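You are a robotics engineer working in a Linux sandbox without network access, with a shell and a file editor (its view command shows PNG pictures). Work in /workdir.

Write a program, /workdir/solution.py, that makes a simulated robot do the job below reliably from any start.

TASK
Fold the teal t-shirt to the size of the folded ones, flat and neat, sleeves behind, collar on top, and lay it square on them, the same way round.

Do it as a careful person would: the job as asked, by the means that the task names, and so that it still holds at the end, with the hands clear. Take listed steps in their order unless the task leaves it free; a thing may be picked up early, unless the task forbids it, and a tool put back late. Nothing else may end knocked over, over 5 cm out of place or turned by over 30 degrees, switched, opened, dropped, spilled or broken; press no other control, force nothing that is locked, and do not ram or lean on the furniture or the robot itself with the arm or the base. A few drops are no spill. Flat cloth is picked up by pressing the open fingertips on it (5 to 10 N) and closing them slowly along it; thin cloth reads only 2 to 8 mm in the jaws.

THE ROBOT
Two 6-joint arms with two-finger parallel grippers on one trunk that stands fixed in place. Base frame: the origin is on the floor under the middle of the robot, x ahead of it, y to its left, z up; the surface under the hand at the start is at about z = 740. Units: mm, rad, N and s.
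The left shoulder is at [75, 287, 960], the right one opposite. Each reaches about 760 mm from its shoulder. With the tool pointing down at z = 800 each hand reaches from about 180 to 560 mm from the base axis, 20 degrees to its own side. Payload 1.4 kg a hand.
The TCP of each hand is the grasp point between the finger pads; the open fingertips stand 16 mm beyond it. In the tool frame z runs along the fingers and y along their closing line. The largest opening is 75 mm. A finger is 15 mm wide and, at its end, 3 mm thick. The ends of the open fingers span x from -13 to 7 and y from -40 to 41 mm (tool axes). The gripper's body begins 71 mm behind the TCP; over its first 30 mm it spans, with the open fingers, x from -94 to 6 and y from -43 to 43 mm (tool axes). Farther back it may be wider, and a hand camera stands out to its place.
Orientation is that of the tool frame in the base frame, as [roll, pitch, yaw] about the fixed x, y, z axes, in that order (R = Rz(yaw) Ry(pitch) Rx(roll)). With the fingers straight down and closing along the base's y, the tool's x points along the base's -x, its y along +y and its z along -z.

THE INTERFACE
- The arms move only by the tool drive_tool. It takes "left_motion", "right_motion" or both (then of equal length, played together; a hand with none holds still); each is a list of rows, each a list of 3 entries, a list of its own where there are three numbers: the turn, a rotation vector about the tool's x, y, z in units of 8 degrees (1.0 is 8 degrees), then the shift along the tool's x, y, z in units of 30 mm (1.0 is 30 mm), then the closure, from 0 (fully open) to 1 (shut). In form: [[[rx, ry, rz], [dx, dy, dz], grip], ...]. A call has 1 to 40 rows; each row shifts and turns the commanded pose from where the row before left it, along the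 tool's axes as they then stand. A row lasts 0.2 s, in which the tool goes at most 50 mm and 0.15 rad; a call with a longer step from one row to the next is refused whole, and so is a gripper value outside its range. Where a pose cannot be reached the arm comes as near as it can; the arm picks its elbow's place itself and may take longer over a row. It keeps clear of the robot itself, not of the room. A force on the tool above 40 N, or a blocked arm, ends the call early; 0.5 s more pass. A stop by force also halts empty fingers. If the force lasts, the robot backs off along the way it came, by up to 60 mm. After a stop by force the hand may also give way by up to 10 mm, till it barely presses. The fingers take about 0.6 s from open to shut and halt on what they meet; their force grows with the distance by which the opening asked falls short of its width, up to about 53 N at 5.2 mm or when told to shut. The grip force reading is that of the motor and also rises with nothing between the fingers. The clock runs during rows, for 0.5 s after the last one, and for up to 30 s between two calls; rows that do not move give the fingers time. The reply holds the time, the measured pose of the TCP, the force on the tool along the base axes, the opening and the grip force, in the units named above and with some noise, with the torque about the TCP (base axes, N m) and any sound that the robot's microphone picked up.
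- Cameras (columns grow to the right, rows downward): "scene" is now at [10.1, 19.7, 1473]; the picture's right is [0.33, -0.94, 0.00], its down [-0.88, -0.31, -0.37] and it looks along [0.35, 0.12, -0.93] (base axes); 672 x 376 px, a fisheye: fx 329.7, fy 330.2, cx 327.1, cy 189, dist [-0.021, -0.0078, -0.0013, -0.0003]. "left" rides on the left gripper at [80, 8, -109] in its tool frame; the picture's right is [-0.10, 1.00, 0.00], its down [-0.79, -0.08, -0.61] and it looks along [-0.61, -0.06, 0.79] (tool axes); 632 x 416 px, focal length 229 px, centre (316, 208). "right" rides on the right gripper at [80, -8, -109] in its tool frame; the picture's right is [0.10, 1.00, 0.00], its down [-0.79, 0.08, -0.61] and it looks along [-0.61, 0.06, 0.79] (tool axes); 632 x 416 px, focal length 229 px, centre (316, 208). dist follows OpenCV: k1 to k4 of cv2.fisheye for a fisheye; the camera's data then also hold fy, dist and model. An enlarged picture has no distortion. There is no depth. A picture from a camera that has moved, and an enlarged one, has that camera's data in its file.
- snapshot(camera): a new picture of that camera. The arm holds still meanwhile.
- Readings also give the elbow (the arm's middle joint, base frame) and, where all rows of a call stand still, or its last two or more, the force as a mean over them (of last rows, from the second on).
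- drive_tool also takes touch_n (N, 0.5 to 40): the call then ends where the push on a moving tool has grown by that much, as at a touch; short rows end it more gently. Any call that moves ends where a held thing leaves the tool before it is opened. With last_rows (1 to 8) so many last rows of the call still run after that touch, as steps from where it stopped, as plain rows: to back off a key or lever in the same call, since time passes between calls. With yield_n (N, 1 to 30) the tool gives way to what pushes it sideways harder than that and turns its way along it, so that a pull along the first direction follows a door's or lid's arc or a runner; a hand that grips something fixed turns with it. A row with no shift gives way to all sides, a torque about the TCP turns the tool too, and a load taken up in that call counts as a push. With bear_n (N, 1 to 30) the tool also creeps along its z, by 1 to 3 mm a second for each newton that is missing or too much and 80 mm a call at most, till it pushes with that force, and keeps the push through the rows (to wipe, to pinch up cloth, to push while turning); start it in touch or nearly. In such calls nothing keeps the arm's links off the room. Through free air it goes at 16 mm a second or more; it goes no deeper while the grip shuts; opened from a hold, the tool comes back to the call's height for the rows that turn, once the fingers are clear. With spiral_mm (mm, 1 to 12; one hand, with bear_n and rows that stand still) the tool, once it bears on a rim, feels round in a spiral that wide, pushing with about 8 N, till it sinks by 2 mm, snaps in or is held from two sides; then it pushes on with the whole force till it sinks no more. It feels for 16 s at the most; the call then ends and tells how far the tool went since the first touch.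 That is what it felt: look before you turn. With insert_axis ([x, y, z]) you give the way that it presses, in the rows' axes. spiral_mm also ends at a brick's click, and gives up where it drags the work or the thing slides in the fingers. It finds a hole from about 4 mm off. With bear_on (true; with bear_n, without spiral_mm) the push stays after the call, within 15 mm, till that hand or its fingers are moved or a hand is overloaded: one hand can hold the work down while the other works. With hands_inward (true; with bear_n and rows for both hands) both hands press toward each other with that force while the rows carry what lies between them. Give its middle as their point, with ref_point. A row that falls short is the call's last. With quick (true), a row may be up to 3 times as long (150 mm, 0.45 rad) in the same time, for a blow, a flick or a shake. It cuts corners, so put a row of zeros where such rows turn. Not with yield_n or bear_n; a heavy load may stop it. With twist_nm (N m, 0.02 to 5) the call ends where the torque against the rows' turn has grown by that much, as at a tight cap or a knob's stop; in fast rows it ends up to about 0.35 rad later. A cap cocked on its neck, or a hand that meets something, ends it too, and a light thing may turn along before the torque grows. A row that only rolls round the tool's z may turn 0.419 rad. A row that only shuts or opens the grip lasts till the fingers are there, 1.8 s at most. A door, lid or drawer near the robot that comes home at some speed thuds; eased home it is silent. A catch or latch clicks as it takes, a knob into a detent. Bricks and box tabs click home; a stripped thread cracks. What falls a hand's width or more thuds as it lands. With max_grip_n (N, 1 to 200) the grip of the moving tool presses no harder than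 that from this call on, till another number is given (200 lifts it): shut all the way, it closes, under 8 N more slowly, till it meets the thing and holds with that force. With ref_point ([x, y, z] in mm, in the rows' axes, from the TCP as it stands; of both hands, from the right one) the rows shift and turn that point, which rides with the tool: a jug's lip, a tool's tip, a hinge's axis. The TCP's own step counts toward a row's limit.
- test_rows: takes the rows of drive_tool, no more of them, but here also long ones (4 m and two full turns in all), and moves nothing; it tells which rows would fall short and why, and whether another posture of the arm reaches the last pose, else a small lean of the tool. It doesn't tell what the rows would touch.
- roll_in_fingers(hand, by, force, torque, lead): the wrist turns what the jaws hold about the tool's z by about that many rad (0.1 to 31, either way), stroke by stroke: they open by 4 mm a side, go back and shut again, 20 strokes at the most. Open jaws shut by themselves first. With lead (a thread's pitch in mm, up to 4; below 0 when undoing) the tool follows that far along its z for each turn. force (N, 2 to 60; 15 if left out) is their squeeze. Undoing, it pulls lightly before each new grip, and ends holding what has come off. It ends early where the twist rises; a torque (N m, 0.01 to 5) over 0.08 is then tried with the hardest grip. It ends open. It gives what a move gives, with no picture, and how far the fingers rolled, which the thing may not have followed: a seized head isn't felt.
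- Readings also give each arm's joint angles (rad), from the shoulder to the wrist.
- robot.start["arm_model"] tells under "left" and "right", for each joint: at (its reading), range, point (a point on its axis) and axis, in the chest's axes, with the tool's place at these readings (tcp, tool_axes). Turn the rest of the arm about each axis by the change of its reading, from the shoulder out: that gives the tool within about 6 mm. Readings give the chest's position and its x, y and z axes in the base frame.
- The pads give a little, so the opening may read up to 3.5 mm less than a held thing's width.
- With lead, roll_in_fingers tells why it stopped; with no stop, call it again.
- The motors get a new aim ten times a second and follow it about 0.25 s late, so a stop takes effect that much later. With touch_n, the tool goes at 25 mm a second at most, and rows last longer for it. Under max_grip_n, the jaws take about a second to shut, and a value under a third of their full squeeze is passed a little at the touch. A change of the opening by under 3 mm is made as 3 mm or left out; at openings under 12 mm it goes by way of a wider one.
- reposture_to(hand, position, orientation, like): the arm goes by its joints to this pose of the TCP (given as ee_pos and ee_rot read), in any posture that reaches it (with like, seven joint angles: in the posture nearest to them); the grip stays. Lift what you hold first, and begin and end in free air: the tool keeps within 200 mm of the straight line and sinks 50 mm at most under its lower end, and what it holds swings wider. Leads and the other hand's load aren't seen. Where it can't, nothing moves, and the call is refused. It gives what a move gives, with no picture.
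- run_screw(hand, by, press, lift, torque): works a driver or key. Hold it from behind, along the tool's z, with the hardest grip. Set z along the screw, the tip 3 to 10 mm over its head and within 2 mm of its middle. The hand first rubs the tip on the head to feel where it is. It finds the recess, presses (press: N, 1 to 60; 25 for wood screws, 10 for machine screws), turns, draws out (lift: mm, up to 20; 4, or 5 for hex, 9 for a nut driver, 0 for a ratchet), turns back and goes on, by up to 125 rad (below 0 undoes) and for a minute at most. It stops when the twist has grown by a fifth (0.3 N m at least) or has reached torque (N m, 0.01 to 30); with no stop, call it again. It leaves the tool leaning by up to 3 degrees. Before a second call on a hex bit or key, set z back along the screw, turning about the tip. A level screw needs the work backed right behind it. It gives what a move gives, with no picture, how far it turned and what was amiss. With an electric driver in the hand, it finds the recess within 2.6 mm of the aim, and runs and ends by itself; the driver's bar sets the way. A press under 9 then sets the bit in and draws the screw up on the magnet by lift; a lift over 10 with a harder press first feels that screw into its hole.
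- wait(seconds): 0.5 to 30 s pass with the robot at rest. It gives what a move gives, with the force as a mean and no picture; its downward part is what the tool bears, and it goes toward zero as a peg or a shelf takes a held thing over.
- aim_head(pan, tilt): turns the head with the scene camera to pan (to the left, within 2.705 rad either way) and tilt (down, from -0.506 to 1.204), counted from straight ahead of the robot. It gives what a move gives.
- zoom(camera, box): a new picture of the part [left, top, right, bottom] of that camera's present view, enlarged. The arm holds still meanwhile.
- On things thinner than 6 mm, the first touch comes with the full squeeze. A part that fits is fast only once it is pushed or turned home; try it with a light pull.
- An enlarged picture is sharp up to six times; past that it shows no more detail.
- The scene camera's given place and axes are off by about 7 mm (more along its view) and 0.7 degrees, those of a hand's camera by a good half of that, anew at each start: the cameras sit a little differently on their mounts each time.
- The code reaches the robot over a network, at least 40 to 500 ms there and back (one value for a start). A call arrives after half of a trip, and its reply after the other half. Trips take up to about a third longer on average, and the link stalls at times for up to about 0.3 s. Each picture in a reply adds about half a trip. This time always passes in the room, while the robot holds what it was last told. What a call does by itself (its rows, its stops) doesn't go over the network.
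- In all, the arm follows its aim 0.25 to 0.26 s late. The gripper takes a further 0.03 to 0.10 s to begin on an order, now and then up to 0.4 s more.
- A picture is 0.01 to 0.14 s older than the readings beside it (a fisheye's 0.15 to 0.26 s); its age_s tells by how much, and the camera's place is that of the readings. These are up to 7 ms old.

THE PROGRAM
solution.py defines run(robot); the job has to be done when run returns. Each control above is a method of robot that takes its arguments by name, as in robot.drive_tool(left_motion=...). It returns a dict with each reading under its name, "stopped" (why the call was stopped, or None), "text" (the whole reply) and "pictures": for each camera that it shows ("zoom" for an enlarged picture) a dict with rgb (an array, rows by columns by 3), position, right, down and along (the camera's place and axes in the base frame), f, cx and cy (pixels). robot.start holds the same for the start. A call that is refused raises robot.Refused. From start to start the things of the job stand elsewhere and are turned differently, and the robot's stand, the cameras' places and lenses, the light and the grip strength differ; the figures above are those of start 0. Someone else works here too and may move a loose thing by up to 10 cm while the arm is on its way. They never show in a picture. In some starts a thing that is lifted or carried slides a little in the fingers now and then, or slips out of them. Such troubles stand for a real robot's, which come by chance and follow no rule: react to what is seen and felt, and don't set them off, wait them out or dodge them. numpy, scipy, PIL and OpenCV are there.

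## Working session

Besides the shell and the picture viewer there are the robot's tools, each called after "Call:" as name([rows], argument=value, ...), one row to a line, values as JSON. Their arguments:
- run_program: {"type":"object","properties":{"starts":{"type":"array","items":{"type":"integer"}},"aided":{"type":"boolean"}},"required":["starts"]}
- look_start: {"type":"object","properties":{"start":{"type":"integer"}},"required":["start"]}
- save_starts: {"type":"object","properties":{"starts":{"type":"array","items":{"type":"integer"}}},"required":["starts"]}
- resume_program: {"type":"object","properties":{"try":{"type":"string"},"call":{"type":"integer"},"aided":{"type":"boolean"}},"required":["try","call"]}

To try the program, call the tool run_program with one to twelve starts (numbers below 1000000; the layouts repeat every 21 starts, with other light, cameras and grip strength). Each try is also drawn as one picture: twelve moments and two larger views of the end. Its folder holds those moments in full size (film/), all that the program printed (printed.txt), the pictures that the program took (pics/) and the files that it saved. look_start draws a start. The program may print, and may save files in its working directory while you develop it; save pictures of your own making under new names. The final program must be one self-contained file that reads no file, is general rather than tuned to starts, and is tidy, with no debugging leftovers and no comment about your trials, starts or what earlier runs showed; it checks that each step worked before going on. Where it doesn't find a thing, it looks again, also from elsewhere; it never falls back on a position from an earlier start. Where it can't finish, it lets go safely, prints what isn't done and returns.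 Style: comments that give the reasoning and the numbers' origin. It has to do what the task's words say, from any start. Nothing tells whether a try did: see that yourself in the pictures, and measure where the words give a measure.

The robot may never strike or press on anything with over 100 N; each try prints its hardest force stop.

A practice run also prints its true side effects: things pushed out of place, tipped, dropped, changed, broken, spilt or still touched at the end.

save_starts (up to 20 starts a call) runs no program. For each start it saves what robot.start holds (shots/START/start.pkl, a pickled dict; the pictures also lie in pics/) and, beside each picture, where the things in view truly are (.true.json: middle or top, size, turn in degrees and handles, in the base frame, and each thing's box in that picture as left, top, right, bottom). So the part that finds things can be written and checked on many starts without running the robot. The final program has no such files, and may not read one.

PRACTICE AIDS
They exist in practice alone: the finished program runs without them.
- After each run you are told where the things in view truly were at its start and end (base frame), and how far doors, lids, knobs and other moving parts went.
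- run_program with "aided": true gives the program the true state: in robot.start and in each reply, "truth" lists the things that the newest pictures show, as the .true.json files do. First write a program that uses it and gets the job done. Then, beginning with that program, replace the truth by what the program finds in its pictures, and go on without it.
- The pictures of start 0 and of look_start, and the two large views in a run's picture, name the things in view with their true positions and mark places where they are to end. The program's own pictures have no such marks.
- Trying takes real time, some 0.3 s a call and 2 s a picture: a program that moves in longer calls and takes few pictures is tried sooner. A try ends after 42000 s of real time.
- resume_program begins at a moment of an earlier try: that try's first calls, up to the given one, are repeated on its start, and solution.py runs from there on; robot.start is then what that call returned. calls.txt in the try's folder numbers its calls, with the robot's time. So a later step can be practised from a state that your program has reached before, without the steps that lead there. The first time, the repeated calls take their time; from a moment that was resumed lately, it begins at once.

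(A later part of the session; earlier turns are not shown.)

```bash
cd /workdir; cat dev/job.py dev/x7.py
```

```text
class Job:
    span = (-360, 440); depth = (190, 780)
    widths = []

    def __init__(self, robot):
        self.arms = Arms(robot)
        self.scene = None

    def look(self, z=743., thick=2., tag='flat'):
        a = self.arms; print('PIC', tag)
        uv = project(self.scene, [(x, y, z) for x in self.depth for y in self.span])
        lo, hi = np.maximum(uv.min(0), 0), np.minimum(uv.max(0), [671, 375])
        cam = a.call('zoom', camera='scene', box=[int(k) for k in (*lo, *hi)])['pictures']['zoom']
        self.shirt = Outline(cam, z, thick)
        return self.shirt

    def see_plate(self):
        near = abs(MAP_X - PLATE_X) < 32
        view = top_view(self.scene, PLATE_Z)[near][:, abs(MAP_Y) < 200].max(2)
        edge = MAP_X[near][np.argmax(np.diff(np.median(view, axis=1)))] + .5
        self.hem_x = 244 + 1.1 * (edge - PLATE_X)
        print('  plate', edge)

    def see_pile(self):
        r = self.arms.call('snapshot', camera='scene'); self.scene = r['pictures']['scene']; self.truth(r)
        found = find_pile(self.scene)[0]
        if found is None:
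            raise Trouble('no pile')
        _, pile, size = found
        self.pile = Frame(pile.origin, pile.angle - 1.5)
        print('  pile', self.pile.origin, round(self.pile.angle, 1), size)
        return self.pile

    def sight(self, h):
        a = self.arms
        cam = a.call('snapshot', camera=h)['pictures'][h]
        found = register(cam, a.reading(h)[0], self.shirt, a.bias[h])
        if found and found[1] < 1:
            a.bias[h] = found[0]
            return True
        return False

    def pinch(self, spots, width=40., force=8., rows=12, z=CLOTH, tries=3, least=1.5, creep=0.):
        "spots: hand -> (point, attitude, way further onto the cloth); gives where the hands landed"
        a = self.arms
        todo, landed = list(spots), {}
        for h in todo:
            a.bias[h] = (a.bias[h][0] * [1, 1, 0], np.eye(3))
        for attempt in range(tries):
            tips = {h: np.array([*spots[h][0][:2], z]) + 5 * attempt * spots[h][2] for h in todo}
            pose = lambda h, high, level: feasible(h, [tips[h] + high * UP], spots[h][1], (5, 1, level), bias=a.bias[h])
            a.travel({h: (tips[h] + 55 * UP, pose(h, 55, 3), width) for h in todo}, tag='over')
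            for h in todo:
                self.sight(h)
            low = {h: attitude(*pose(h, 14, 30)) for h in todo}
            low = {h: (tips[h] + 14 * UP - 8 * R[:, 2] * [1, 1, 0], R) for h, R in low.items()}
            a.must({h: [(T, R, width)] for h, (T, R) in low.items()}, step=20, tag='near')
            a.settle(low, axes=(1, 1, 0))
            a.must({h: [(*a.planned(h), width)] * 6 for h in todo}, bear_n=force + attempt, tag='bear')
            for h in todo:
                landed[h] = a.actual(h)[0]
                print('   landed', h, a.actual(h)[0] - tips[h], angles(a.actual(h)[1]), angles(low[h][1]))
            for _ in range(4):
                now = max(a.width(h) for h in todo)
                steps = np.linspace(now, 0, int(now / width * rows) + 2)[1:]
                if a.drive({h: [(a.planned(h)[0] + spots[h][2] * creep * (now - w) / width, a.planned(h)[1], w) for w in (*steps, 0, 0)] for h in todo}, bear_n=force + attempt, tag='pinch'):
                    break
            a.show('PINCH', todo); print('   crept', *[a.actual(h)[0] - landed[h] for h in todo])
            self.widths += [a.width(h) for h in todo]
            for h in todo:
                a.bias[h] = (a.bias[h][0] + UP * (z - a.actual(h)[0][2]), a.bias[h][1])
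            todo = [h for h in todo if not least < a.width(h) < 14]
            if not todo:
                return landed
            a.must({h: [(a.planned(h)[0] + UP * d, a.planned(h)[1], w) for d, w in ((8, 0), (16, width), (30, width))] for h in todo}, tag='again')
        raise Trouble('no hold')

    def edge_frame(self, side):
        """frame with origin at the middle of the hem, along the side seam of that side; and the sleeve tip"""
        p = self.shirt.points
        corner = p[np.argmax(p @ [-1, side])]
        seam = p[(p[:, 0] > corner[0] + 15) & (p[:, 0] < corner[0] + 200) & (abs(p[:, 1] - corner[1]) < 70)]
        dx, dy, x, y = cv2.fitLine(seam.astype(np.float32), cv2.DIST_HUBER, 0, .01, .01).ravel()
        f = Frame((x, y), np.degrees(np.arctan(dy / dx)))
        f = Frame(f.at(f.local(corner)[0], -side * 166), f.angle)
        uv = f.local(p)
        tip = uv[side * uv[:, 1] > (side * uv[:, 1]).max() - 3].mean(0)
        print('  frame', f.origin, round(f.angle, 1), 'tip', tip, 'top', uv[:, 0].max().round())
        return f, tip

    def profile(self, f, us=(20, 120, 220, 320, 400)):
        uv = f.local(self.shirt.points)
        return f'u {uv[:, 0].min():.0f} {uv[:, 0].max():.0f} v ' + ' '.join(f'{uv[abs(uv[:, 0] - u) < 4, 1].min():.0f}:{uv[abs(uv[:, 0] - u) < 4, 1].max():.0f}' for u in us if (abs(uv[:, 0] - u) < 4).any())

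    def hold_edge(self, f, near, far, z, lean, roll=0., **options):
        a = self.arms
        spot = lambda u, v: (f.at(u, v), (f.angle, 0, roll), f.v)
        landed = self.pinch({'left': spot(*near)}, z=z, **options)
        tip, R = a.planned('left')
        a.must(a.plan({'left': [(tip + 14 * UP * t, angles(R) + (np.add(lean, (f.angle, 0, 0)) - angles(R)) * t, 0) for t in (.25, .5, .75, 1)]}), tag='lean')
        landed.update(self.pinch({'right': spot(*far)}, z=z, **options))
        return {h: f.local(landed[h]) for h in HANDS}

    def let_go(self, sweep, sink, weights=(1, 1, 1), pause=True, opening=30):
        a = self.arms
        away = {}
        for h in HANDS:
            tip, R = a.planned(h)
            away[h] = [(tip + (sweep - UP * sink) * t, angles(R), opening) for t in (0, *np.linspace(.1, 1, 7))]
            away[h] += [(tip + sweep + UP * 45 * t, angles(R), opening) for t in (.5, 1)]
        away = a.plan(away, weights)
        for i, k in ((0, 1), (1, 8), (8, 10)) if pause else ((1, 8), (8, 10)):
            a.drive({h: away[h][i:k] for h in HANDS}, tag='away')
        a.park()

    def place_shirt(self):
        for _ in range(3):
            f, _ = self.edge_frame(1)
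            x, y = f.origin[:2]
            row = np.median(self.shirt.view[:int(self.shirt.points[:, 0].min() - MAP_X[0]) - 8, int(y - MAP_Y[0]) - 150:int(y - MAP_Y[0]) + 150].astype(float), axis=1)
            edge = MAP_X[np.flatnonzero(abs(row / row[-1] - 1).max(1) > .15).max(initial=0)]
            goal = max(self.hem_x, edge + 32)
            shift = np.array([goal - x, max(60 - y, 0), 0])
            print('  table edge', edge, 'goal', goal, 'shift', shift)
            if -28 < shift[0] < 10 and shift[1] < 30:
                return
            way = f.local(f.origin + shift) / np.linalg.norm(shift)
            spot = f.at(*([238, 0] + way * [130 if way[0] > 0 else 190, 135]))
            self.press_slide({'left': (spot, 0)}, CLOTH, shift * (1 + 10 / np.linalg.norm(shift)), 7)
            self.look()

    def fold_side(self, crease=77., high=35):
        a = self.arms
        f, tip = self.edge_frame(-1)
        uv = self.hold_edge(f, (38, -166 + 8), (tip[0] - 8, tip[1] + 15), CLOTH, (5, 5, -38))
        out = {h: -uv[h][1] - 18 for h in HANDS}
        r = {'right': out['right'] - crease - 16, 'left': max(out['left'] - crease - 13, 8)}
        to = Frame((f.origin[0], min(f.origin[1] - 20, max(35, self.pile.origin[1] + 285))), min(f.angle, 0) - 1)
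        to = Frame((to.origin[0] + (f.at(0, -150) - to.at(0, -150))[0], to.origin[1]), to.angle)
        def arc_of(h, k):
            k = .1 + .9 * k
            return to.at(uv[h][0], r[h] * (1 - np.cos(np.pi * k)) - out[h], CLOTH + 18 + (high - 18) * k + (.85 * r[h] + 8) * np.sin(np.pi * k))
        want = {'right': np.array([to.angle, 0, 10]), 'left': np.array([to.angle + 5, 5, -38])}
        drag = {}
        n = int(max(np.linalg.norm(arc_of('right', 0) - a.planned('right')[0]) / 14, 6))
        for h in HANDS:
            p0, R = a.planned(h)
            drag[h] = [(p0 + (arc_of(h, 0) - p0) * [t, t, min(1, 3 * t)], angles(R) + (want[h] - angles(R)) * min(1, n * t / 6), 0) for t in np.linspace(0, 1, n + 1)[1:]]
        drag, arc = a.plan(drag), a.plan({h: [(arc_of(h, k), want[h], 0) for k in np.linspace(0, 1, 21)[1:]] for h in HANDS})
        a.must(drag, tag='drag'); a.settle({h: drag[h][-1][:2] for h in HANDS}, tries=1, tolerance=6)
        a.must(arc, tag='fold'); a.settle({h: arc[h][-1][:2] for h in HANDS}, tries=1)
        self.let_go(70 * to.v, 13)
        return to

    def follow_collar(self, f, pull):
        """where the frame f has gone, from the rim of the shoulders"""
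        before = self.shirt
        mask, clear = segment(self.look(745, 6, 'collar').view)
        self.shirt = before
        rim = np.vstack(cv2.findContours(mask, cv2.RETR_LIST, cv2.CHAIN_APPROX_NONE)[0])[:, 0]
        rim = rim[clear[rim[:, 1], rim[:, 0]]][::2]
        p = np.stack([MAP_X[rim[:, 1]], MAP_Y[rim[:, 0]]], 1)
        guess = Frame(f.at(-pull, 0), f.angle)
        p = p[guess.local(p)[:, 0] > 335]
        def gaps(x):
            uv = Frame(guess.at(400 + x[0], x[1]), f.angle + x[2]).local(p) + [400, 0]
            return np.concatenate([before.distance(f.origin[:2] + uv @ [f.u[:2], f.v[:2]]), x * [.02, .2, 1]])
        fit = min((least_squares(gaps, [du, 0., 0.], loss='cauchy', f_scale=3, jac='3-point') for du in (-30., 0., 30.)), key=lambda fit: fit.cost)
        x = fit.x
        print('  collar', x, 'n', len(p), 'fit', np.percentile(abs(gaps(x)), [50, 80]).round(1))
        g = Frame(guess.at(400 + x[0], x[1]), f.angle + x[2])
        return Frame(g.at(-400, 0), g.angle)

    def fold_hem(self, lift=200., high=42., short=80., lean=22., inset=20., inside=12., sweep=55., sink=12.):
        a = self.arms
        f, _ = self.edge_frame(1)
        p = f.local(self.shirt.points)
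        top = p[:, 0].max()
        crease, upper = (np.median([p[abs(p[:, 0] - u - d) < 5, 1].min() for d in (0, 15, 30)]) for u in (25, 360))
        vs = {'left': 166 - inset, 'right': crease + inset}
        us = {h: p[(abs(p[:, 1] - vs[h]) < 6), 0].min() + 8 for h in HANDS}
        print('  hem', self.profile(f))
        landed = self.pinch({h: (f.at(us[h], vs[h]), (f.angle - SIDE[h] * 90, lean, 0), f.u) for h in HANDS}, z=CLOTH + 1)
        vs = {h: f.local(landed[h])[1] + SIDE[h] * 2 for h in HANDS}
        back = self.hem_x - f.origin[0]
        wide = {'left': lean + 3, 'right': 40}
        a.must(a.plan({h: [(f.at(us[h] + (back - us[h]) * t ** 2, vs[h], CLOTH + lift * t), (f.angle - SIDE[h] * 90, lean + (wide[h] - lean) * t, 0), 0) for t in np.linspace(0, 1, 14)[1:]] for h in HANDS}, (1, 1, .1)), tag='up')
        a.show('up')
        to = self.follow_collar(f, top - back - 305)
        end = top - short
        over = {}
        for h in HANDS:
            first = to.local(f.at(back, vs[h]))
            over[h] = [(to.at(first[0] + (end - first[0]) * np.sin(np.pi / 2 * t) ** 1.5, np.interp(t, (0, .4), (first[1], vs[h] + upper - crease + inside)), CLOTH + high + (lift - high) * np.cos(np.pi / 2 * max(0, t - .3) / .7)),
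                        (to.angle - SIDE[h] * 90, np.interp(t, (0, .4), (wide[h], lean)), 0), 0) for t in np.linspace(0, 1, 24)[1:]]
        over = a.plan(over, (1, 1, .1))
        a.must(over, tag='over'); a.settle({h: over[h][-1][:2] for h in HANDS}, tries=1); a.show('over')
        self.let_go(sweep * to.u, sink, (1, 1, .1))
        return to

    def crease_frame(self, f):
        p = f.local(self.shirt.points)
        us = np.linspace(p[:, 0].min() + 25, p[:, 0].max() - 45, 12)
        k, c = np.polyfit(us, [p[abs(p[:, 0] - u) < 5, 1].min() for u in us], 1)
        g = Frame(f.at(0, c), f.angle + np.degrees(k))
        p = g.local(self.shirt.points)
        fold = np.median([p[abs(p[:, 1] - v) < 5, 0].min() for v in range(30, 170, 20)])
        g = Frame(g.at(fold, 0), g.angle)
        p = g.local(self.shirt.points)
        print('  piece', g.origin, round(g.angle, 1), 'len', p[:, 0].max().round(), 'span', p[:, 1].max().round(), 'edge', np.array([p[abs(p[:, 0] - u) < 5, 1].min() for u in range(25, 200, 25)]))
        return g, p[:, 0].max(), p[:, 1].max()

    def hold_crease(self, f, width=45., creep=0.):
        f, length, span = self.crease_frame(f)
        p = f.local(self.shirt.points)
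        near, far = ((u, p[abs(p[:, 0] - u) < 8, 1].min() + width / 2 - 12) for u in (34, length - 55))
        uv = self.hold_edge(f, near, far, CLOTH + 5, (8, 8, -50), 5, width=width, creep=creep)
        return {h: uv[h][0] - length / 2 - SIDE[h] * 2 for h in HANDS}, span - 256

    def lay(self, us, crease, ahead=14., skew=0., high=45.):
        a, pile = self.arms, self.pile
        half = 94 + .3 * (crease - 80)
        end = (half - 66, high)
        drag, turn = (-55., 255 + (end[0] - 25) - 2 * (99 - half)), (-98., 175.)
        want = {'left': np.array([pile.angle + 4, -2, -48]), 'right': np.array([pile.angle, 0, 25])}
        def at(h, v, z, du=ahead, t=0):
            return pile.at(us[h] + du, v - SIDE[h] * skew / 2 * np.sin(t), PILE_TOP + z - SIDE[h] * skew / 2 * np.cos(t)), want[h], 0
        up, first = {}, np.array([130, drag[1] + 25])
        for h in HANDS:
            p0, R = a.planned(h)
            p1 = at(h, *first)[0]
            up[h] = [(p0 + (p1 - p0) * [t ** 1.5, t ** 1.5, t], angles(R) + (want[h] - angles(R)) * min(1, 3 * t), 0) for t in np.linspace(0, 1, 20)[1:]]
        across = a.plan({h: [at(h, *(first + (drag - first) * t)) for t in np.linspace(0, 1, 16)[1:]] for h in HANDS})
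        down = a.plan({h: [at(h, *(drag + np.subtract(turn, drag) * t), ahead * (1 - t / 2)) for t in np.linspace(0, 1, 8)[1:]] for h in HANDS})
        arc = a.plan({h: [at(h, turn[0] + (end[0] - turn[0]) * np.sin(t), end[1] + (turn[1] - end[1]) * (np.cos(t) - .1 * np.sin(2 * t)), ahead / 2 * np.cos(t), t) for t in np.linspace(0, np.pi / 2, 18)[1:]] for h in HANDS})
        up = a.plan(up)
        a.track(up, 1, 'up'); a.show('up')
        a.track(across, 2, 'across'); a.show('across'); self.see_packet(783, 'drag')
        a.track(down, 1, 'down'); a.show('down')
        a.track(arc, 2, 'arc'); a.settle({h: arc[h][-1][:2] for h in HANDS}, tries=1); a.show('laid'); self.see_packet(795, 'laid')
        self.let_go(70 * pile.v, 12, pause=False)

    def peek(self):
        a = self.arms
        r = a.call('snapshot', camera='scene')
        self.truth(r)

    def truth(self, r=None):
        r = r or self.arms.call('snapshot', camera='scene')
        T = r.get('truth')
        if not T: return
        T = {t['name']: t for t in (T['things'] if isinstance(T, dict) else T)}
        w, t = T.get('folded white t-shirt'), T.get('teal t-shirt')
        if w: self.white = Frame(w['centre'], (w['yaw'] + 45) % 90 - 45)
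        if not t: return
        f = self.white
        y = T.get('folded yellow t-shirt')
        print('  TRUE white', f.origin[:2], round(f.angle), 'yellow', y and (f.local(y['centre']), round((y['yaw'] + 45) % 90 - 45)), 'teal', f.local(t['centre']), 'neck', f.local(t['neck']), 'own', *f.local(t['own_corners']).round(), 'corners', *f.local(t['corners']).round(), 'top', t['top_z'], 'open', t['lies_open'])

    def press_slide(self, spots, z, shift, force, turn=0.):
        a = self.arms
        a.travel({h: (np.array([*p[:2], z + 40]), (yaw, 0, 0), 75) for h, (p, yaw) in spots.items()})
        low = a.plan({h: [(np.array([*p[:2], z + 12]), (yaw, 0, 0), 75)] for h, (p, yaw) in spots.items()}, (1, 1, 10))
        a.must(low, step=20, tag='low')
        a.must({h: [(*a.planned(h), 75)] * 6 for h in spots}, bear_n=force, tag='press'); a.show('press', list(spots))
        ts = np.linspace(0, 1, 2 + int(max(np.linalg.norm(shift) / 9, abs(turn) / 2)))[1:]
        a.drive(a.plan({h: [(a.planned(h)[0] + shift * t, (yaw + turn * t, 0, 0), 75) for t in ts] for h, (p, yaw) in spots.items()}, (1, 1, 10)), bear_n=force, tag='slide'); a.show('slid', list(spots))
        a.drive({h: [(a.planned(h)[0] + 45 * UP, a.planned(h)[1], 75)] for h in spots}, step=20)
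        a.park(list(spots))

    def fetch_pile(self):
        home = self.see_pile()
        angle = min(home.angle, home.angle / 2)
        def goal(pile, angle):
            x = max(pile.origin[0], self.hem_x + 62 + abs(angle))
            hand = Frame((x, pile.origin[1]), angle).at(-78, -100) - BASE['left']
            return np.array([x - pile.origin[0], max(-np.sqrt(722 ** 2 - hand[0] ** 2) - hand[1], 0), 0])
        for _ in range(3):
            pile = self.pile
            shift, turn = goal(pile, pile.angle), angle - pile.angle
            print('  shift', shift, round(turn))
            if shift[0] < 12 and shift[1] < 15:
                break
            turn = np.clip(turn, *np.array([-1, 1]) * np.linalg.norm(shift) / 6)
            shift = goal(pile, pile.angle + turn)
            shift[0] = max(shift[0], -shift[1] * np.tan(np.radians(home.angle)) / 2 if pile.origin[0] > self.hem_x + 100 else 0)
            self.press_slide({'right': (pile.origin + [max(0, 300 - pile.origin[0]), 0, 0], pile.angle)}, PILE_TOP, shift * (1 + 10 / np.linalg.norm(shift)), 9, turn * 1.15)
            self.see_pile()
        return home

    def see_packet(self, z=795, tag='packet'):
        x, y, _ = self.pile.origin
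        self.span, self.depth = (y - 190, y + 190), (x - 190, x + 190)
        self.look(z, 2, tag)
        uv = self.pile.local(self.shirt.points)
        sides = lambda lo, hi: np.array([k(uv[(lo < uv[:, 0]) & (uv[:, 0] < hi), 1], initial=0) for k in (np.min, np.max)])
        m = dict(top=uv[:, 0].max(), bottom=uv[abs(uv[:, 1]) < 40, 0].min(initial=0), far=sides(35, 95), mid=sides(-35, 35), near=sides(-85, -45), sun=self.pile.local(self.shirt.sun))
        print('  ' + tag, *[f'{k} {np.round(v)}' for k, v in m.items()])
        return m

    def push(self, shift, turn):
        a, h, pile = self.arms, 'right', self.pile
        distance = np.linalg.norm(shift)
        way = shift / distance
        def pose(s):
            f = Frame(pile.origin + way * s, pile.angle + turn * np.clip(s / distance, 0, 1))
            return f.origin + way * (95 + 9) / (way @ f.v) + TABLE * UP, (f.angle + 90, -10, 0), 75
        a.bias[h] = (a.bias[h][0] * [1, 1, 0], np.eye(3))
        start, want, _ = pose(-45)
        a.travel({h: (start + 90 * UP, want, 75)})
        low = a.plan({h: [(start + 18 * UP, want, 75)]}, (10, 1, 3))
        a.must(low, step=20, tag='beside'); a.settle({h: low[h][0][:2]}, tolerance=5, tries=1, axes=(1, 1, 0))
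        a.must({h: [(*a.planned(h), 75)] * 7}, bear_n=3, tag='table'); a.show('table', [h])
        a.bias[h] = (a.bias[h][0] + UP * (TABLE - a.actual(h)[0][2]), a.bias[h][1])
        path = a.plan({h: [pose(s) for s in np.linspace(-45, distance + 15, 2 + int(distance / 9) + 6)[1:]]}, (10, 1, 3))
        a.drive(path, bear_n=3, tag='push'); a.show('pushed', [h]); print('   goal', pose(distance)[0])
        back = a.planned(h)[0] - 30 * way
        a.must(a.plan({h: [(back + z * UP, pose(distance)[1], 75) for z in (12, 90)]}), step=25, tag='off')
        a.park([h])

    def packet_pose(self):
        centre, size, angle = cv2.minAreaRect(self.shirt.points.astype(np.float32))
        return Frame(centre, (angle + 45) % 90 - 45)

    def return_pile(self, home):
        for _ in range(3):
            pile, before = self.pile, self.packet_pose()
            u, v = pile.local(home.origin)
            print('  return', round(u), round(v), round(home.angle - pile.angle))
            if np.hypot(u, v) < 28 or v > -15:
                return
            shift = pile.at(np.clip(u, .22 * v, -.22 * v), v) - pile.origin
            turn = np.clip(home.angle - pile.angle, v / 15, -v / 15)
            self.push(shift, turn)
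            self.pile = Frame(pile.origin + shift, pile.angle + turn)
            self.see_packet(795, 'pushed')
            after = self.packet_pose()
            self.pile = Frame(after.at(*before.local(pile.origin)), pile.angle + after.angle - before.angle)
            print('  pile now', self.pile.origin, round(self.pile.angle), 'wanted', pile.origin + shift, round(pile.angle + turn)); self.truth()


def run(robot):
    t0 = time.time(); j = Job(robot); a = j.arms
    k, layout = divmod(START, 21)
    hem = [{}, dict(high=36, sink=18, sweep=75, short=85)][k & 1]
    creep = [0, 12][k >> 1 & 1]
    lay = [{}, dict(skew=10, ahead=6)][k >> 2 & 1]
    print('VAR', hem, creep, lay)
    try:
        a.call('aim_head', pan=0., tilt=1.1); a.park(); j.see_pile(); j.see_plate(); j.look()
        j.place_shirt()
        to = j.fold_side(); j.span = (-250, 400); j.look(745, 6, 'side')
        to = j.fold_hem(**hem); j.look(749, 14, 'piece')
        home = j.fetch_pile()
        j.lay(*j.hold_crease(to, creep=creep), **lay); j.see_packet(); j.truth()
        j.return_pile(home)
    except Trouble as e:
        say('TROUBLE', e)
    say('real', round(time.time() - t0), j.widths)
```

```bash
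cd /workdir; cat dev/job_F1.py dev/x6.py
```

```text
class Job:
    span = (-360, 440); depth = (190, 780)
    widths = []

    def __init__(self, robot):
        self.arms = Arms(robot)
        self.scene = None

    def look(self, z=743., thick=2.):
        a = self.arms
        uv = project(self.scene, [(x, y, z) for x in self.depth for y in self.span])
        lo, hi = np.maximum(uv.min(0), 0), np.minimum(uv.max(0), [671, 375])
        cam = a.call('zoom', camera='scene', box=[int(k) for k in (*lo, *hi)])['pictures']['zoom']
        self.shirt = Outline(cam, z, thick)
        return self.shirt

    def see_pile(self):
        self.scene = self.arms.call('snapshot', camera='scene')['pictures']['scene']
        found = find_pile(self.scene)[0]
        if found is None:
            raise Trouble('no pile')
        _, pile, size = found
        self.pile = Frame(pile.origin, pile.angle - 1.5)
        print('  pile', self.pile.origin, round(self.pile.angle, 1), size)
        return self.pile

    def sight(self, h):
        a = self.arms
        cam = a.call('snapshot', camera=h)['pictures'][h]
        found = register(cam, a.reading(h)[0], self.shirt, a.bias[h])
        if found and found[1] < 1:
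            a.bias[h] = found[0]
            return True
        return False

    def pinch(self, spots, width=40., force=8., rows=12, z=CLOTH, tries=3):
        "spots: hand -> (point, attitude, way further onto the cloth); gives where the hands landed"
        a = self.arms
        todo, landed = list(spots), {}
        for h in todo:
            a.bias[h] = (a.bias[h][0] * [1, 1, 0], np.eye(3))
        for attempt in range(tries):
            tips = {h: np.array([*spots[h][0][:2], z]) + 5 * attempt * spots[h][2] for h in todo}
            pose = lambda h, high, level: feasible(h, [tips[h] + high * UP], spots[h][1], (5, 1, level), bias=a.bias[h])
            a.travel({h: (tips[h] + 55 * UP, pose(h, 55, 3), width) for h in todo}, tag='over')
            for h in todo:
                self.sight(h)
            low = {h: attitude(*pose(h, 14, 30)) for h in todo}
            low = {h: (tips[h] + 14 * UP - 8 * R[:, 2] * [1, 1, 0], R) for h, R in low.items()}
            a.must({h: [(T, R, width)] for h, (T, R) in low.items()}, step=20, tag='near')
            a.settle(low, axes=(1, 1, 0))
            a.must({h: [(*a.planned(h), width)] * 6 for h in todo}, bear_n=force + attempt, tag='bear')
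            for h in todo:
                landed[h] = a.actual(h)[0]
                print('   landed', h, a.actual(h)[0] - tips[h], angles(a.actual(h)[1]), angles(low[h][1]))
            for _ in range(4):
                now = max(a.width(h) for h in todo)
                steps = np.linspace(now, 0, int(now / width * rows) + 2)[1:]
                if a.drive({h: [(*a.planned(h), w) for w in (*steps, 0, 0)] for h in todo}, bear_n=force + attempt, tag='pinch'):
                    break
            a.show('PINCH', todo); print('   crept', *[a.actual(h)[0] - landed[h] for h in todo])
            self.widths += [a.width(h) for h in todo]
            for h in todo:
                a.bias[h] = (a.bias[h][0] + UP * (z - a.actual(h)[0][2]), a.bias[h][1])
            todo = [h for h in todo if not 1.5 < a.width(h) < 12]
            if not todo:
                return landed
            a.must({h: [(a.planned(h)[0] + UP * d, a.planned(h)[1], w) for d, w in ((8, 0), (16, width), (30, width))] for h in todo}, tag='again')
        raise Trouble('no hold')

    def edge_frame(self, side):
        """frame with origin at the middle of the hem, along the side seam of that side; and the sleeve tip"""
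        p = self.shirt.points
        corner = p[np.argmax(p @ [-1, side])]
        seam = p[(p[:, 0] > corner[0] + 15) & (p[:, 0] < corner[0] + 200) & (abs(p[:, 1] - corner[1]) < 70)]
        dx, dy, x, y = cv2.fitLine(seam.astype(np.float32), cv2.DIST_HUBER, 0, .01, .01).ravel()
        f = Frame((x, y), np.degrees(np.arctan(dy / dx)))
        f = Frame(f.at(f.local(corner)[0], -side * 166), f.angle)
        uv = f.local(p)
        tip = uv[side * uv[:, 1] > (side * uv[:, 1]).max() - 3].mean(0)
        print('  frame', f.origin, round(f.angle, 1), 'tip', tip, 'top', uv[:, 0].max().round())
        return f, tip

    def profile(self, f, us=(20, 120, 220, 320, 400)):
        uv = f.local(self.shirt.points)
        return f'u {uv[:, 0].min():.0f} {uv[:, 0].max():.0f} v ' + ' '.join(f'{uv[abs(uv[:, 0] - u) < 4, 1].min():.0f}:{uv[abs(uv[:, 0] - u) < 4, 1].max():.0f}' for u in us if (abs(uv[:, 0] - u) < 4).any())

    def hold_edge(self, side, f, near, far, z):
        a = self.arms
        own, cross = HANDS[::side]
        spot = lambda u, v: (f.at(u, side * v), (f.angle, 0, 0), -side * f.v)
        landed = self.pinch({cross: spot(*near)}, z=z)
        tip, R = a.planned(cross)
        a.must(a.plan({cross: [(tip + 14 * UP * t, angles(R) + ((f.angle, -10, side * 35) - angles(R)) * t, 0) for t in (.25, .5, .75, 1)]}), tag='lean')
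        landed.update(self.pinch({own: spot(*far)}, z=z))
        return {h: f.local(landed[h]) * [1, side] for h in HANDS}

    def swing(self, side, to, arc_of, sweep, sink):
        """drags the held points to the start of arc_of, carries them along it and lets go with a sweep"""
        a = self.arms
        own, cross = HANDS[::side]
        y0 = {h: angles(a.planned(h)[1]) for h in HANDS}; p0 = {h: a.planned(h)[0] for h in HANDS}
        inward = -side * to.v
        for lean, pitch in ((35, -10), (35, 0), (45, 0), (28, 0)):
            want = {own: np.array([to.angle, 0, 0]), cross: np.array([to.angle, pitch, side * lean])}
            first = {h: arc_of(h, 0) for h in HANDS}
            n = int(max(np.linalg.norm(first[own] - p0[own]) / 14, 6))
            drag, arc, away = ({h: [] for h in HANDS} for _ in range(3))
            for h in HANDS:
                for t in np.linspace(0, 1, n + 1)[1:]:
                    drag[h].append((p0[h] + (first[h] - p0[h]) * [t, t, min(1, 3 * t)], y0[h] + (want[h] - y0[h]) * min(1, n * t / 6), 0))
                arc[h] = [(arc_of(h, k), want[h], 0) for k in np.linspace(0, 1, 21)[1:]]
                for t in (0, *np.linspace(.1, 1, 7)):
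                    away[h].append((arc[h][-1][0] + inward * sweep * t - UP * t * sink, want[h], 30))
                for t in (.5, 1):
                    away[h].append((arc[h][-1][0] + inward * sweep + UP * t * 45, want[h], 30))
            drag, arc, away = a.plan(drag), a.plan(arc), a.plan(away)
            if a.clear({h: drag[h] + arc[h] + away[h] for h in HANDS}):
                break
        print('  lean', lean, pitch)
        a.must(drag, tag='drag'); a.settle({h: drag[h][-1][:2] for h in HANDS}, tries=1, tolerance=6); a.show('drag')
        a.must(arc, tag='fold'); a.settle({h: arc[h][-1][:2] for h in HANDS}, tries=1); a.show('fold')
        print('   goal', *[arc[h][-1][0] for h in HANDS])
        away = {h: [(T + a.planned(h)[0] - arc[h][-1][0], R, w) for T, R, w in away[h]] for h in HANDS}
        for i, k in ((0, 1), (1, 8), (8, 10)):
            a.drive({h: away[h][i:k] for h in HANDS}, tag='away')
        a.park()

    def fold_side(self, side, crease=81., high=35):
        f, tip = self.edge_frame(side)
        own, cross = HANDS[::side]
        uv = self.hold_edge(side, f, (38, 166 - 8), (tip[0] - 8, abs(tip[1]) - 15), CLOTH)
        for h in HANDS:
            uv[h][1] -= 18
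        r = {own: uv[own][1] - crease - 14, cross: max(uv[cross][1] - crease - 4, 8)}
        to = Frame((f.origin[0], side * max(side * f.origin[1] + 20, -50)), f.angle)
        def arc_of(h, k):
            k = .1 + .9 * k
            return to.at(uv[h][0], side * (uv[h][1] - r[h] * (1 - np.cos(np.pi * k))), CLOTH + 18 + (high - 18) * k + (.85 * r[h] + 8) * np.sin(np.pi * k))
        self.swing(side, to, arc_of, 70, 13)
        return to

    def roll_over(self, side, far=380., high=50, sweep=50, sink=12, short=25, lift=70):
        f, _ = self.edge_frame(-side)
        p = f.local(self.shirt.points)
        near, far = ((u, (side * p[abs(p[:, 0] - u) < 8, 1]).max() - 8) for u in (45, far))
        print('  crease', near[1] + 8, far[1] + 8)
        uv = self.hold_edge(side, f, near, far, CLOTH + 2)
        to = Frame((max(f.origin[0], 210), 15 if side > 0 else -20), 0)
        def arc_of(h, k):
            c = uv[h][1] + 8
            top = c + 65
            t0, t1 = np.arcsin(lift / top), np.pi - np.arcsin(high / top)
            t = t0 + (t1 - t0) * k
            return to.at(uv[h][0], side * np.interp(-np.cos(t), (-np.cos(t0), -np.cos(t1)), (154 + c, short - c)), CLOTH + top * np.sin(t))
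        self.swing(side, to, arc_of, sweep, sink)
        return to

    def press_slide(self, spots, z, shift, force, turn=0.):
        a = self.arms
        a.travel({h: (np.array([*p[:2], z + 40]), (yaw, 0, 0), 75) for h, (p, yaw) in spots.items()})
        low = a.plan({h: [(np.array([*p[:2], z + 12]), (yaw, 0, 0), 75)] for h, (p, yaw) in spots.items()}, (1, 1, 10))
        a.must(low, step=20, tag='low')
        a.must({h: [(*a.planned(h), 75)] * 6 for h in spots}, bear_n=force, tag='press'); a.show('press', list(spots))
        ts = np.linspace(0, 1, 2 + int(max(np.linalg.norm(shift) / 9, abs(turn) / 2)))[1:]
        a.drive(a.plan({h: [(a.planned(h)[0] + shift * t, (yaw + turn * t, 0, 0), 75) for t in ts] for h, (p, yaw) in spots.items()}, (1, 1, 10)), bear_n=force, tag='slide'); a.show('slid', list(spots))
        a.drive({h: [(a.planned(h)[0] + 45 * UP, a.planned(h)[1], 75)] for h in spots}, step=20)
        a.park(list(spots))

    def strip_frame(self):
        p = self.shirt.points
        (x, y), _, angle = cv2.minAreaRect(p.astype(np.float32))
        f = Frame((x, y), (angle + 45) % 90 - 45)
        for _ in range(2):
            uv = f.local(p); us = np.linspace(uv[:, 0].min() + 30, uv[:, 0].max() - 60, 12)
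            lo = np.array([uv[abs(uv[:, 0] - u) < 5, 1].min() for u in us]); hi = np.array([uv[abs(uv[:, 0] - u) < 5, 1].max() for u in us])
            k, c = np.polyfit(us, (lo + hi) / 2, 1)
            f = Frame(f.at(0, c), f.angle + np.degrees(k))
        uv = f.local(p)
        f = Frame(f.at(np.median(uv[(abs(uv[:, 1]) < 70) & (uv[:, 0] < 0), 0]), 0), f.angle)
        return f, f.local(p)[:, 0].max(), (hi - lo)[0]

    def draw_near(self):
        f, _ = self.edge_frame(1)
        if f.origin[0] < 235:
            return
        y = int(f.origin[1] - MAP_Y[0]); hem = int(self.shirt.points[:, 0].min() - MAP_X[0])
        line = np.median(self.shirt.view[:hem - 8, y - 150:y + 150].astype(float), axis=1)
        other = np.flatnonzero(abs(line / line[-1] - 1).max(1) > .15)
        edge = MAP_X[other.max(initial=0)]
        pull = min(MAP_X[hem] - edge - 4, f.origin[0] - 200)
        print('  table edge', edge, 'pull', round(pull))
        if pull > 22:
            self.press_slide({h: (f.at(35, SIDE[h] * 95), 0) for h in HANDS}, CLOTH, np.array([-pull, 0, 0]), 7)
            self.look()

    def fetch_pile(self, goal):
        for _ in range(4):
            pile = self.see_pile()
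            shift, turn = goal.origin - pile.origin, goal.angle - pile.angle
            far = np.linalg.norm(shift)
            if far < 22 and abs(turn) < 7:
                return
            print('  shift', shift, round(turn))
            if far < 4 * abs(turn):
                shift, turn = shift + [70, -30, 0], turn / 2
            self.press_slide({'right': (pile.origin + [max(0, 300 - pile.origin[0]), 0, 0], pile.angle)}, PILE_TOP, shift * (1 + 10 / np.linalg.norm(shift)), 9, turn * 1.15)
        self.see_pile()

    def see_packet(self):
        x, y, _ = self.pile.origin
        self.span, self.depth = (y - 190, y + 190), (x - 190, x + 190)
        self.look(795)
        uv = self.pile.local(self.shirt.points)
        sides = lambda lo, hi: np.array([k(uv[(lo < uv[:, 0]) & (uv[:, 0] < hi), 1]) for k in (np.min, np.max)])
        m = dict(top=uv[:, 0].max(), bottom=uv[abs(uv[:, 1]) < 40, 0].min(), far=sides(35, 95), mid=sides(-35, 35), near=sides(-85, -45), sun=self.pile.local(self.shirt.sun))
        print('  packet', *[f'{k} {np.round(v)}' for k, v in m.items()])
        return m

    def lay(self, top_len=238., inset=22., over=12., spread=4., width=50., tilt=35., end_u=-88., end_z=24., lean=22., hang=45., last=27., again=1):
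        a, pile = self.arms, self.pile
        f, length, wide = self.strip_frame()
        waist = length - top_len
        p = f.local(self.shirt.points); row = p[abs(p[:, 0] - waist) < 8, 1]
        edge = {'left': row.max(), 'right': row.min()}
        print('  strip', f.origin, round(f.angle, 1), self.profile(f), 'sun', f.local(self.shirt.sun))
        landed = self.pinch({h: (f.at(waist, edge[h] - SIDE[h] * inset), (f.angle - SIDE[h] * 90, lean, 0), -SIDE[h] * f.v) for h in HANDS}, z=CLOTH + 3, width=width, rows=14)
        p0 = {h: a.planned(h)[0] for h in HANDS}; half = np.linalg.norm(p0['left'] - p0['right']) / 2
        apart = np.linalg.norm(landed['left'] - landed['right']) / 2 + spread
        mid = (p0['left'] + p0['right']) / 2
        offset = f.local((landed['left'] + landed['right']) / 2)[1] - (edge['left'] + edge['right']) / 2
        def paths(steps):
            return a.plan({h: [(Frame(c, angle).at(0, SIDE[h] * gap, c[2]), (angle - SIDE[h] * 90, lean, SIDE[h] * tilt), 0) for c, angle, gap, lean, tilt in steps] for h in HANDS}, weights=(1, 1, .1))
        top = PILE_TOP + top_len - width / 2 + 15
        far, near = pile.at(114 + over, offset, top), pile.at(end_u, offset, PILE_TOP + end_z)
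        up = [(mid + UP * (top - mid[2]) * t, f.angle, np.interp(t, (0, .3), (half, apart)), np.interp(t, (0, .5), (lean, hang)), tilt * t) for t in np.linspace(0, 1, 18)[1:]]
        a.track(paths(up), 1, 'up')
        above, angle = up[-1][:2]
        for attempt in range(3):
            n = 2 + int(np.linalg.norm(far - above) / 14)
            a.track(paths([(above + (far - above) * t, angle + (pile.angle - angle) * t, apart, hang, tilt) for t in np.linspace(0, 1, n + 1)[1:]]), 1 + (n > 8), 'carry'); a.show('far')
            low = far - 20 * UP
            down = paths([(low + (near - low) * [t + .25 * t * (1 - t), t + .25 * t * (1 - t), t - .25 * t * (1 - t)], pile.angle, apart, np.interp(t, (.45, 1), (hang, last)), tilt) for t in np.linspace(0, 1, 22)])
            a.track(down, 2, 'down'); a.settle({h: down[h][-1][:2] for h in HANDS}, tries=1, tolerance=5); a.show('laid')
            m = self.see_packet()
            e_far, e_near = np.array([m['top'] - 122, m['far'].mean()]), np.array([0, m['near'].mean()])
            if attempt == 2 or attempt >= again and max(abs(e_far).max(), abs(e_near).max()) < 9:
                break
            above, angle = far, pile.angle
            a.track({h: down[h][::-1] + [(down[h][0][0] + 20 * UP, *down[h][0][1:])] for h in HANDS}, 2, 'back')
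            far, near = far - pile.at(*e_far) + pile.origin, near - pile.at(*e_near) + pile.origin
        a.drive({h: [(*a.planned(h), w) for w in (10, 20, 28)] for h in HANDS}, tag='open')
        away = {}
        for h in HANDS:
            tip, R = a.planned(h)
            away[h] = [(tip + t * (SIDE[h] * 35 * pile.v + 30 * UP), angles(R), 28) for t in (.25, .5, .75, 1)]
            away[h].append((away[h][-1][0] + 40 * UP, angles(R), 28))
        a.drive(a.plan(away, weights=(1, 1, .1)), tag='off')
        a.park()

    def push(self, way, distance, turn):
        """way: direction in the pile's axes"""
        a, h, pile = self.arms, 'right', self.pile
        yaw, pitch, roll, opening, lead = {(0, -1): (90, -24, 0, 75, 95 + 14), (0, 1): (90, 24, 0, 75, 95 + 8), (-1, 0): (0, -10, 0, 40, 114 + 16), (1, 0): (90, 0, -18, 0, 114)}[way]
        def pose(s):
            f = Frame(pile.origin, pile.angle + turn * np.clip(s / distance, 0, 1))
            half = Frame(pile.origin, (pile.angle + f.angle) / 2)
            tip = half.at(*np.multiply(way, s), TABLE + 11) - lead * (f.at(*way) - f.origin)
            return tip, (f.angle + yaw, pitch, roll), opening
        a.bias[h] = (a.bias[h][0], np.eye(3))
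        start, want, _ = pose(-35)
        a.travel({h: (start + 70 * UP, want, opening)})
        a.must(a.plan({h: [(start + 8 * UP, want, opening)]}, (10, 1, 3)), step=20, tag='beside')
        a.drive({h: [(*a.planned(h), opening)] * 5}, bear_n=5, tag='table'); a.show('table', [h])
        a.bias[h] = (a.bias[h][0] + UP * (TABLE - a.actual(h)[0][2]), a.bias[h][1])
        path = a.plan({h: [pose(s) for s in np.linspace(-35, distance, 2 + int(distance / 9))]}, (10, 1, 3))
        a.must(path, tag='push'); a.show('pushed', [h]); print('   goal', path[h][-1][0])
        a.settle({h: path[h][-1][:2]}, tolerance=6, tries=1, axes=(1, 1, 0))
        back = a.planned(h)[0] - 30 * (pile.at(*way) - pile.origin)
        a.must(a.plan({h: [(back + z * UP, pose(distance)[1], opening) for z in (5, 70)]}), step=25, tag='off')
        a.park([h])
        return pose(distance)

    def return_pile(self, home):
        shape = self.pile.local(self.shirt.points[::8])
        for _ in range(4):
            u, v = self.pile.local(home.origin)
            print('  return', round(u), round(v), round(home.angle - self.pile.angle))
            if np.hypot(u, v) < 24:
                return True
            way, distance = ((0, int(np.sign(v))), abs(v)) if abs(v) > 20 or abs(v) > abs(u) else ((int(np.sign(u)), 0), abs(u))
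            turn = np.clip(home.angle - self.pile.angle, -distance / 14, distance / 14) * (way[1] != 0)
            self.push(way, distance, turn)
            guess = self.pile = Frame(self.pile.at(*np.multiply(way, distance)), self.pile.angle + turn)
            self.see_packet()
            def gaps(x):
                f = Frame(x, x[2])
                p = f.origin[:2] + shape @ [f.u[:2], f.v[:2]]
                return self.shirt.distance(p) * (p[:, 0] > 215)
            x = least_squares(gaps, [*guess.origin[:2], guess.angle], loss='soft_l1', diff_step=1e-3).x
            self.pile = Frame(x, x[2]); print('  pile now', x, 'miss', x - [*guess.origin[:2], guess.angle], 'fit', np.mean(abs(gaps(x))).round(1))
        return False


def run(robot):
    t0 = time.time(); j = Job(robot); a = j.arms
    k, layout = divmod(START, 21)
    try:
        a.call('aim_head', pan=0., tilt=1.1); a.park(); j.see_pile(); j.look()
        j.draw_near()
        p = j.shirt.points; near = p[p[:, 0] < p[:, 0].min() + 120]
        side = -1 if near[:, 1].min() + near[:, 1].max() > 26 else 1
        to = j.fold_side(side); j.look(745, 6); print(j.profile(to)); j.span = (-330, 330)
        to = j.roll_over(side); j.look(747, 10); print('roll', side, j.profile(to))
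        home = j.see_pile()
        j.fetch_pile(Frame((np.clip(home.origin[0], 375, 405), j.shirt.points[:, 1].min() - 120), -2))
        j.lay(**[dict(), dict(inset=28, lean=26, hang=50, last=30)][k % 2]); j.see_packet()
        j.return_pile(home)
    except Trouble as e:
        say('TROUBLE', e)
    say('real', round(time.time() - t0), j.widths)
```

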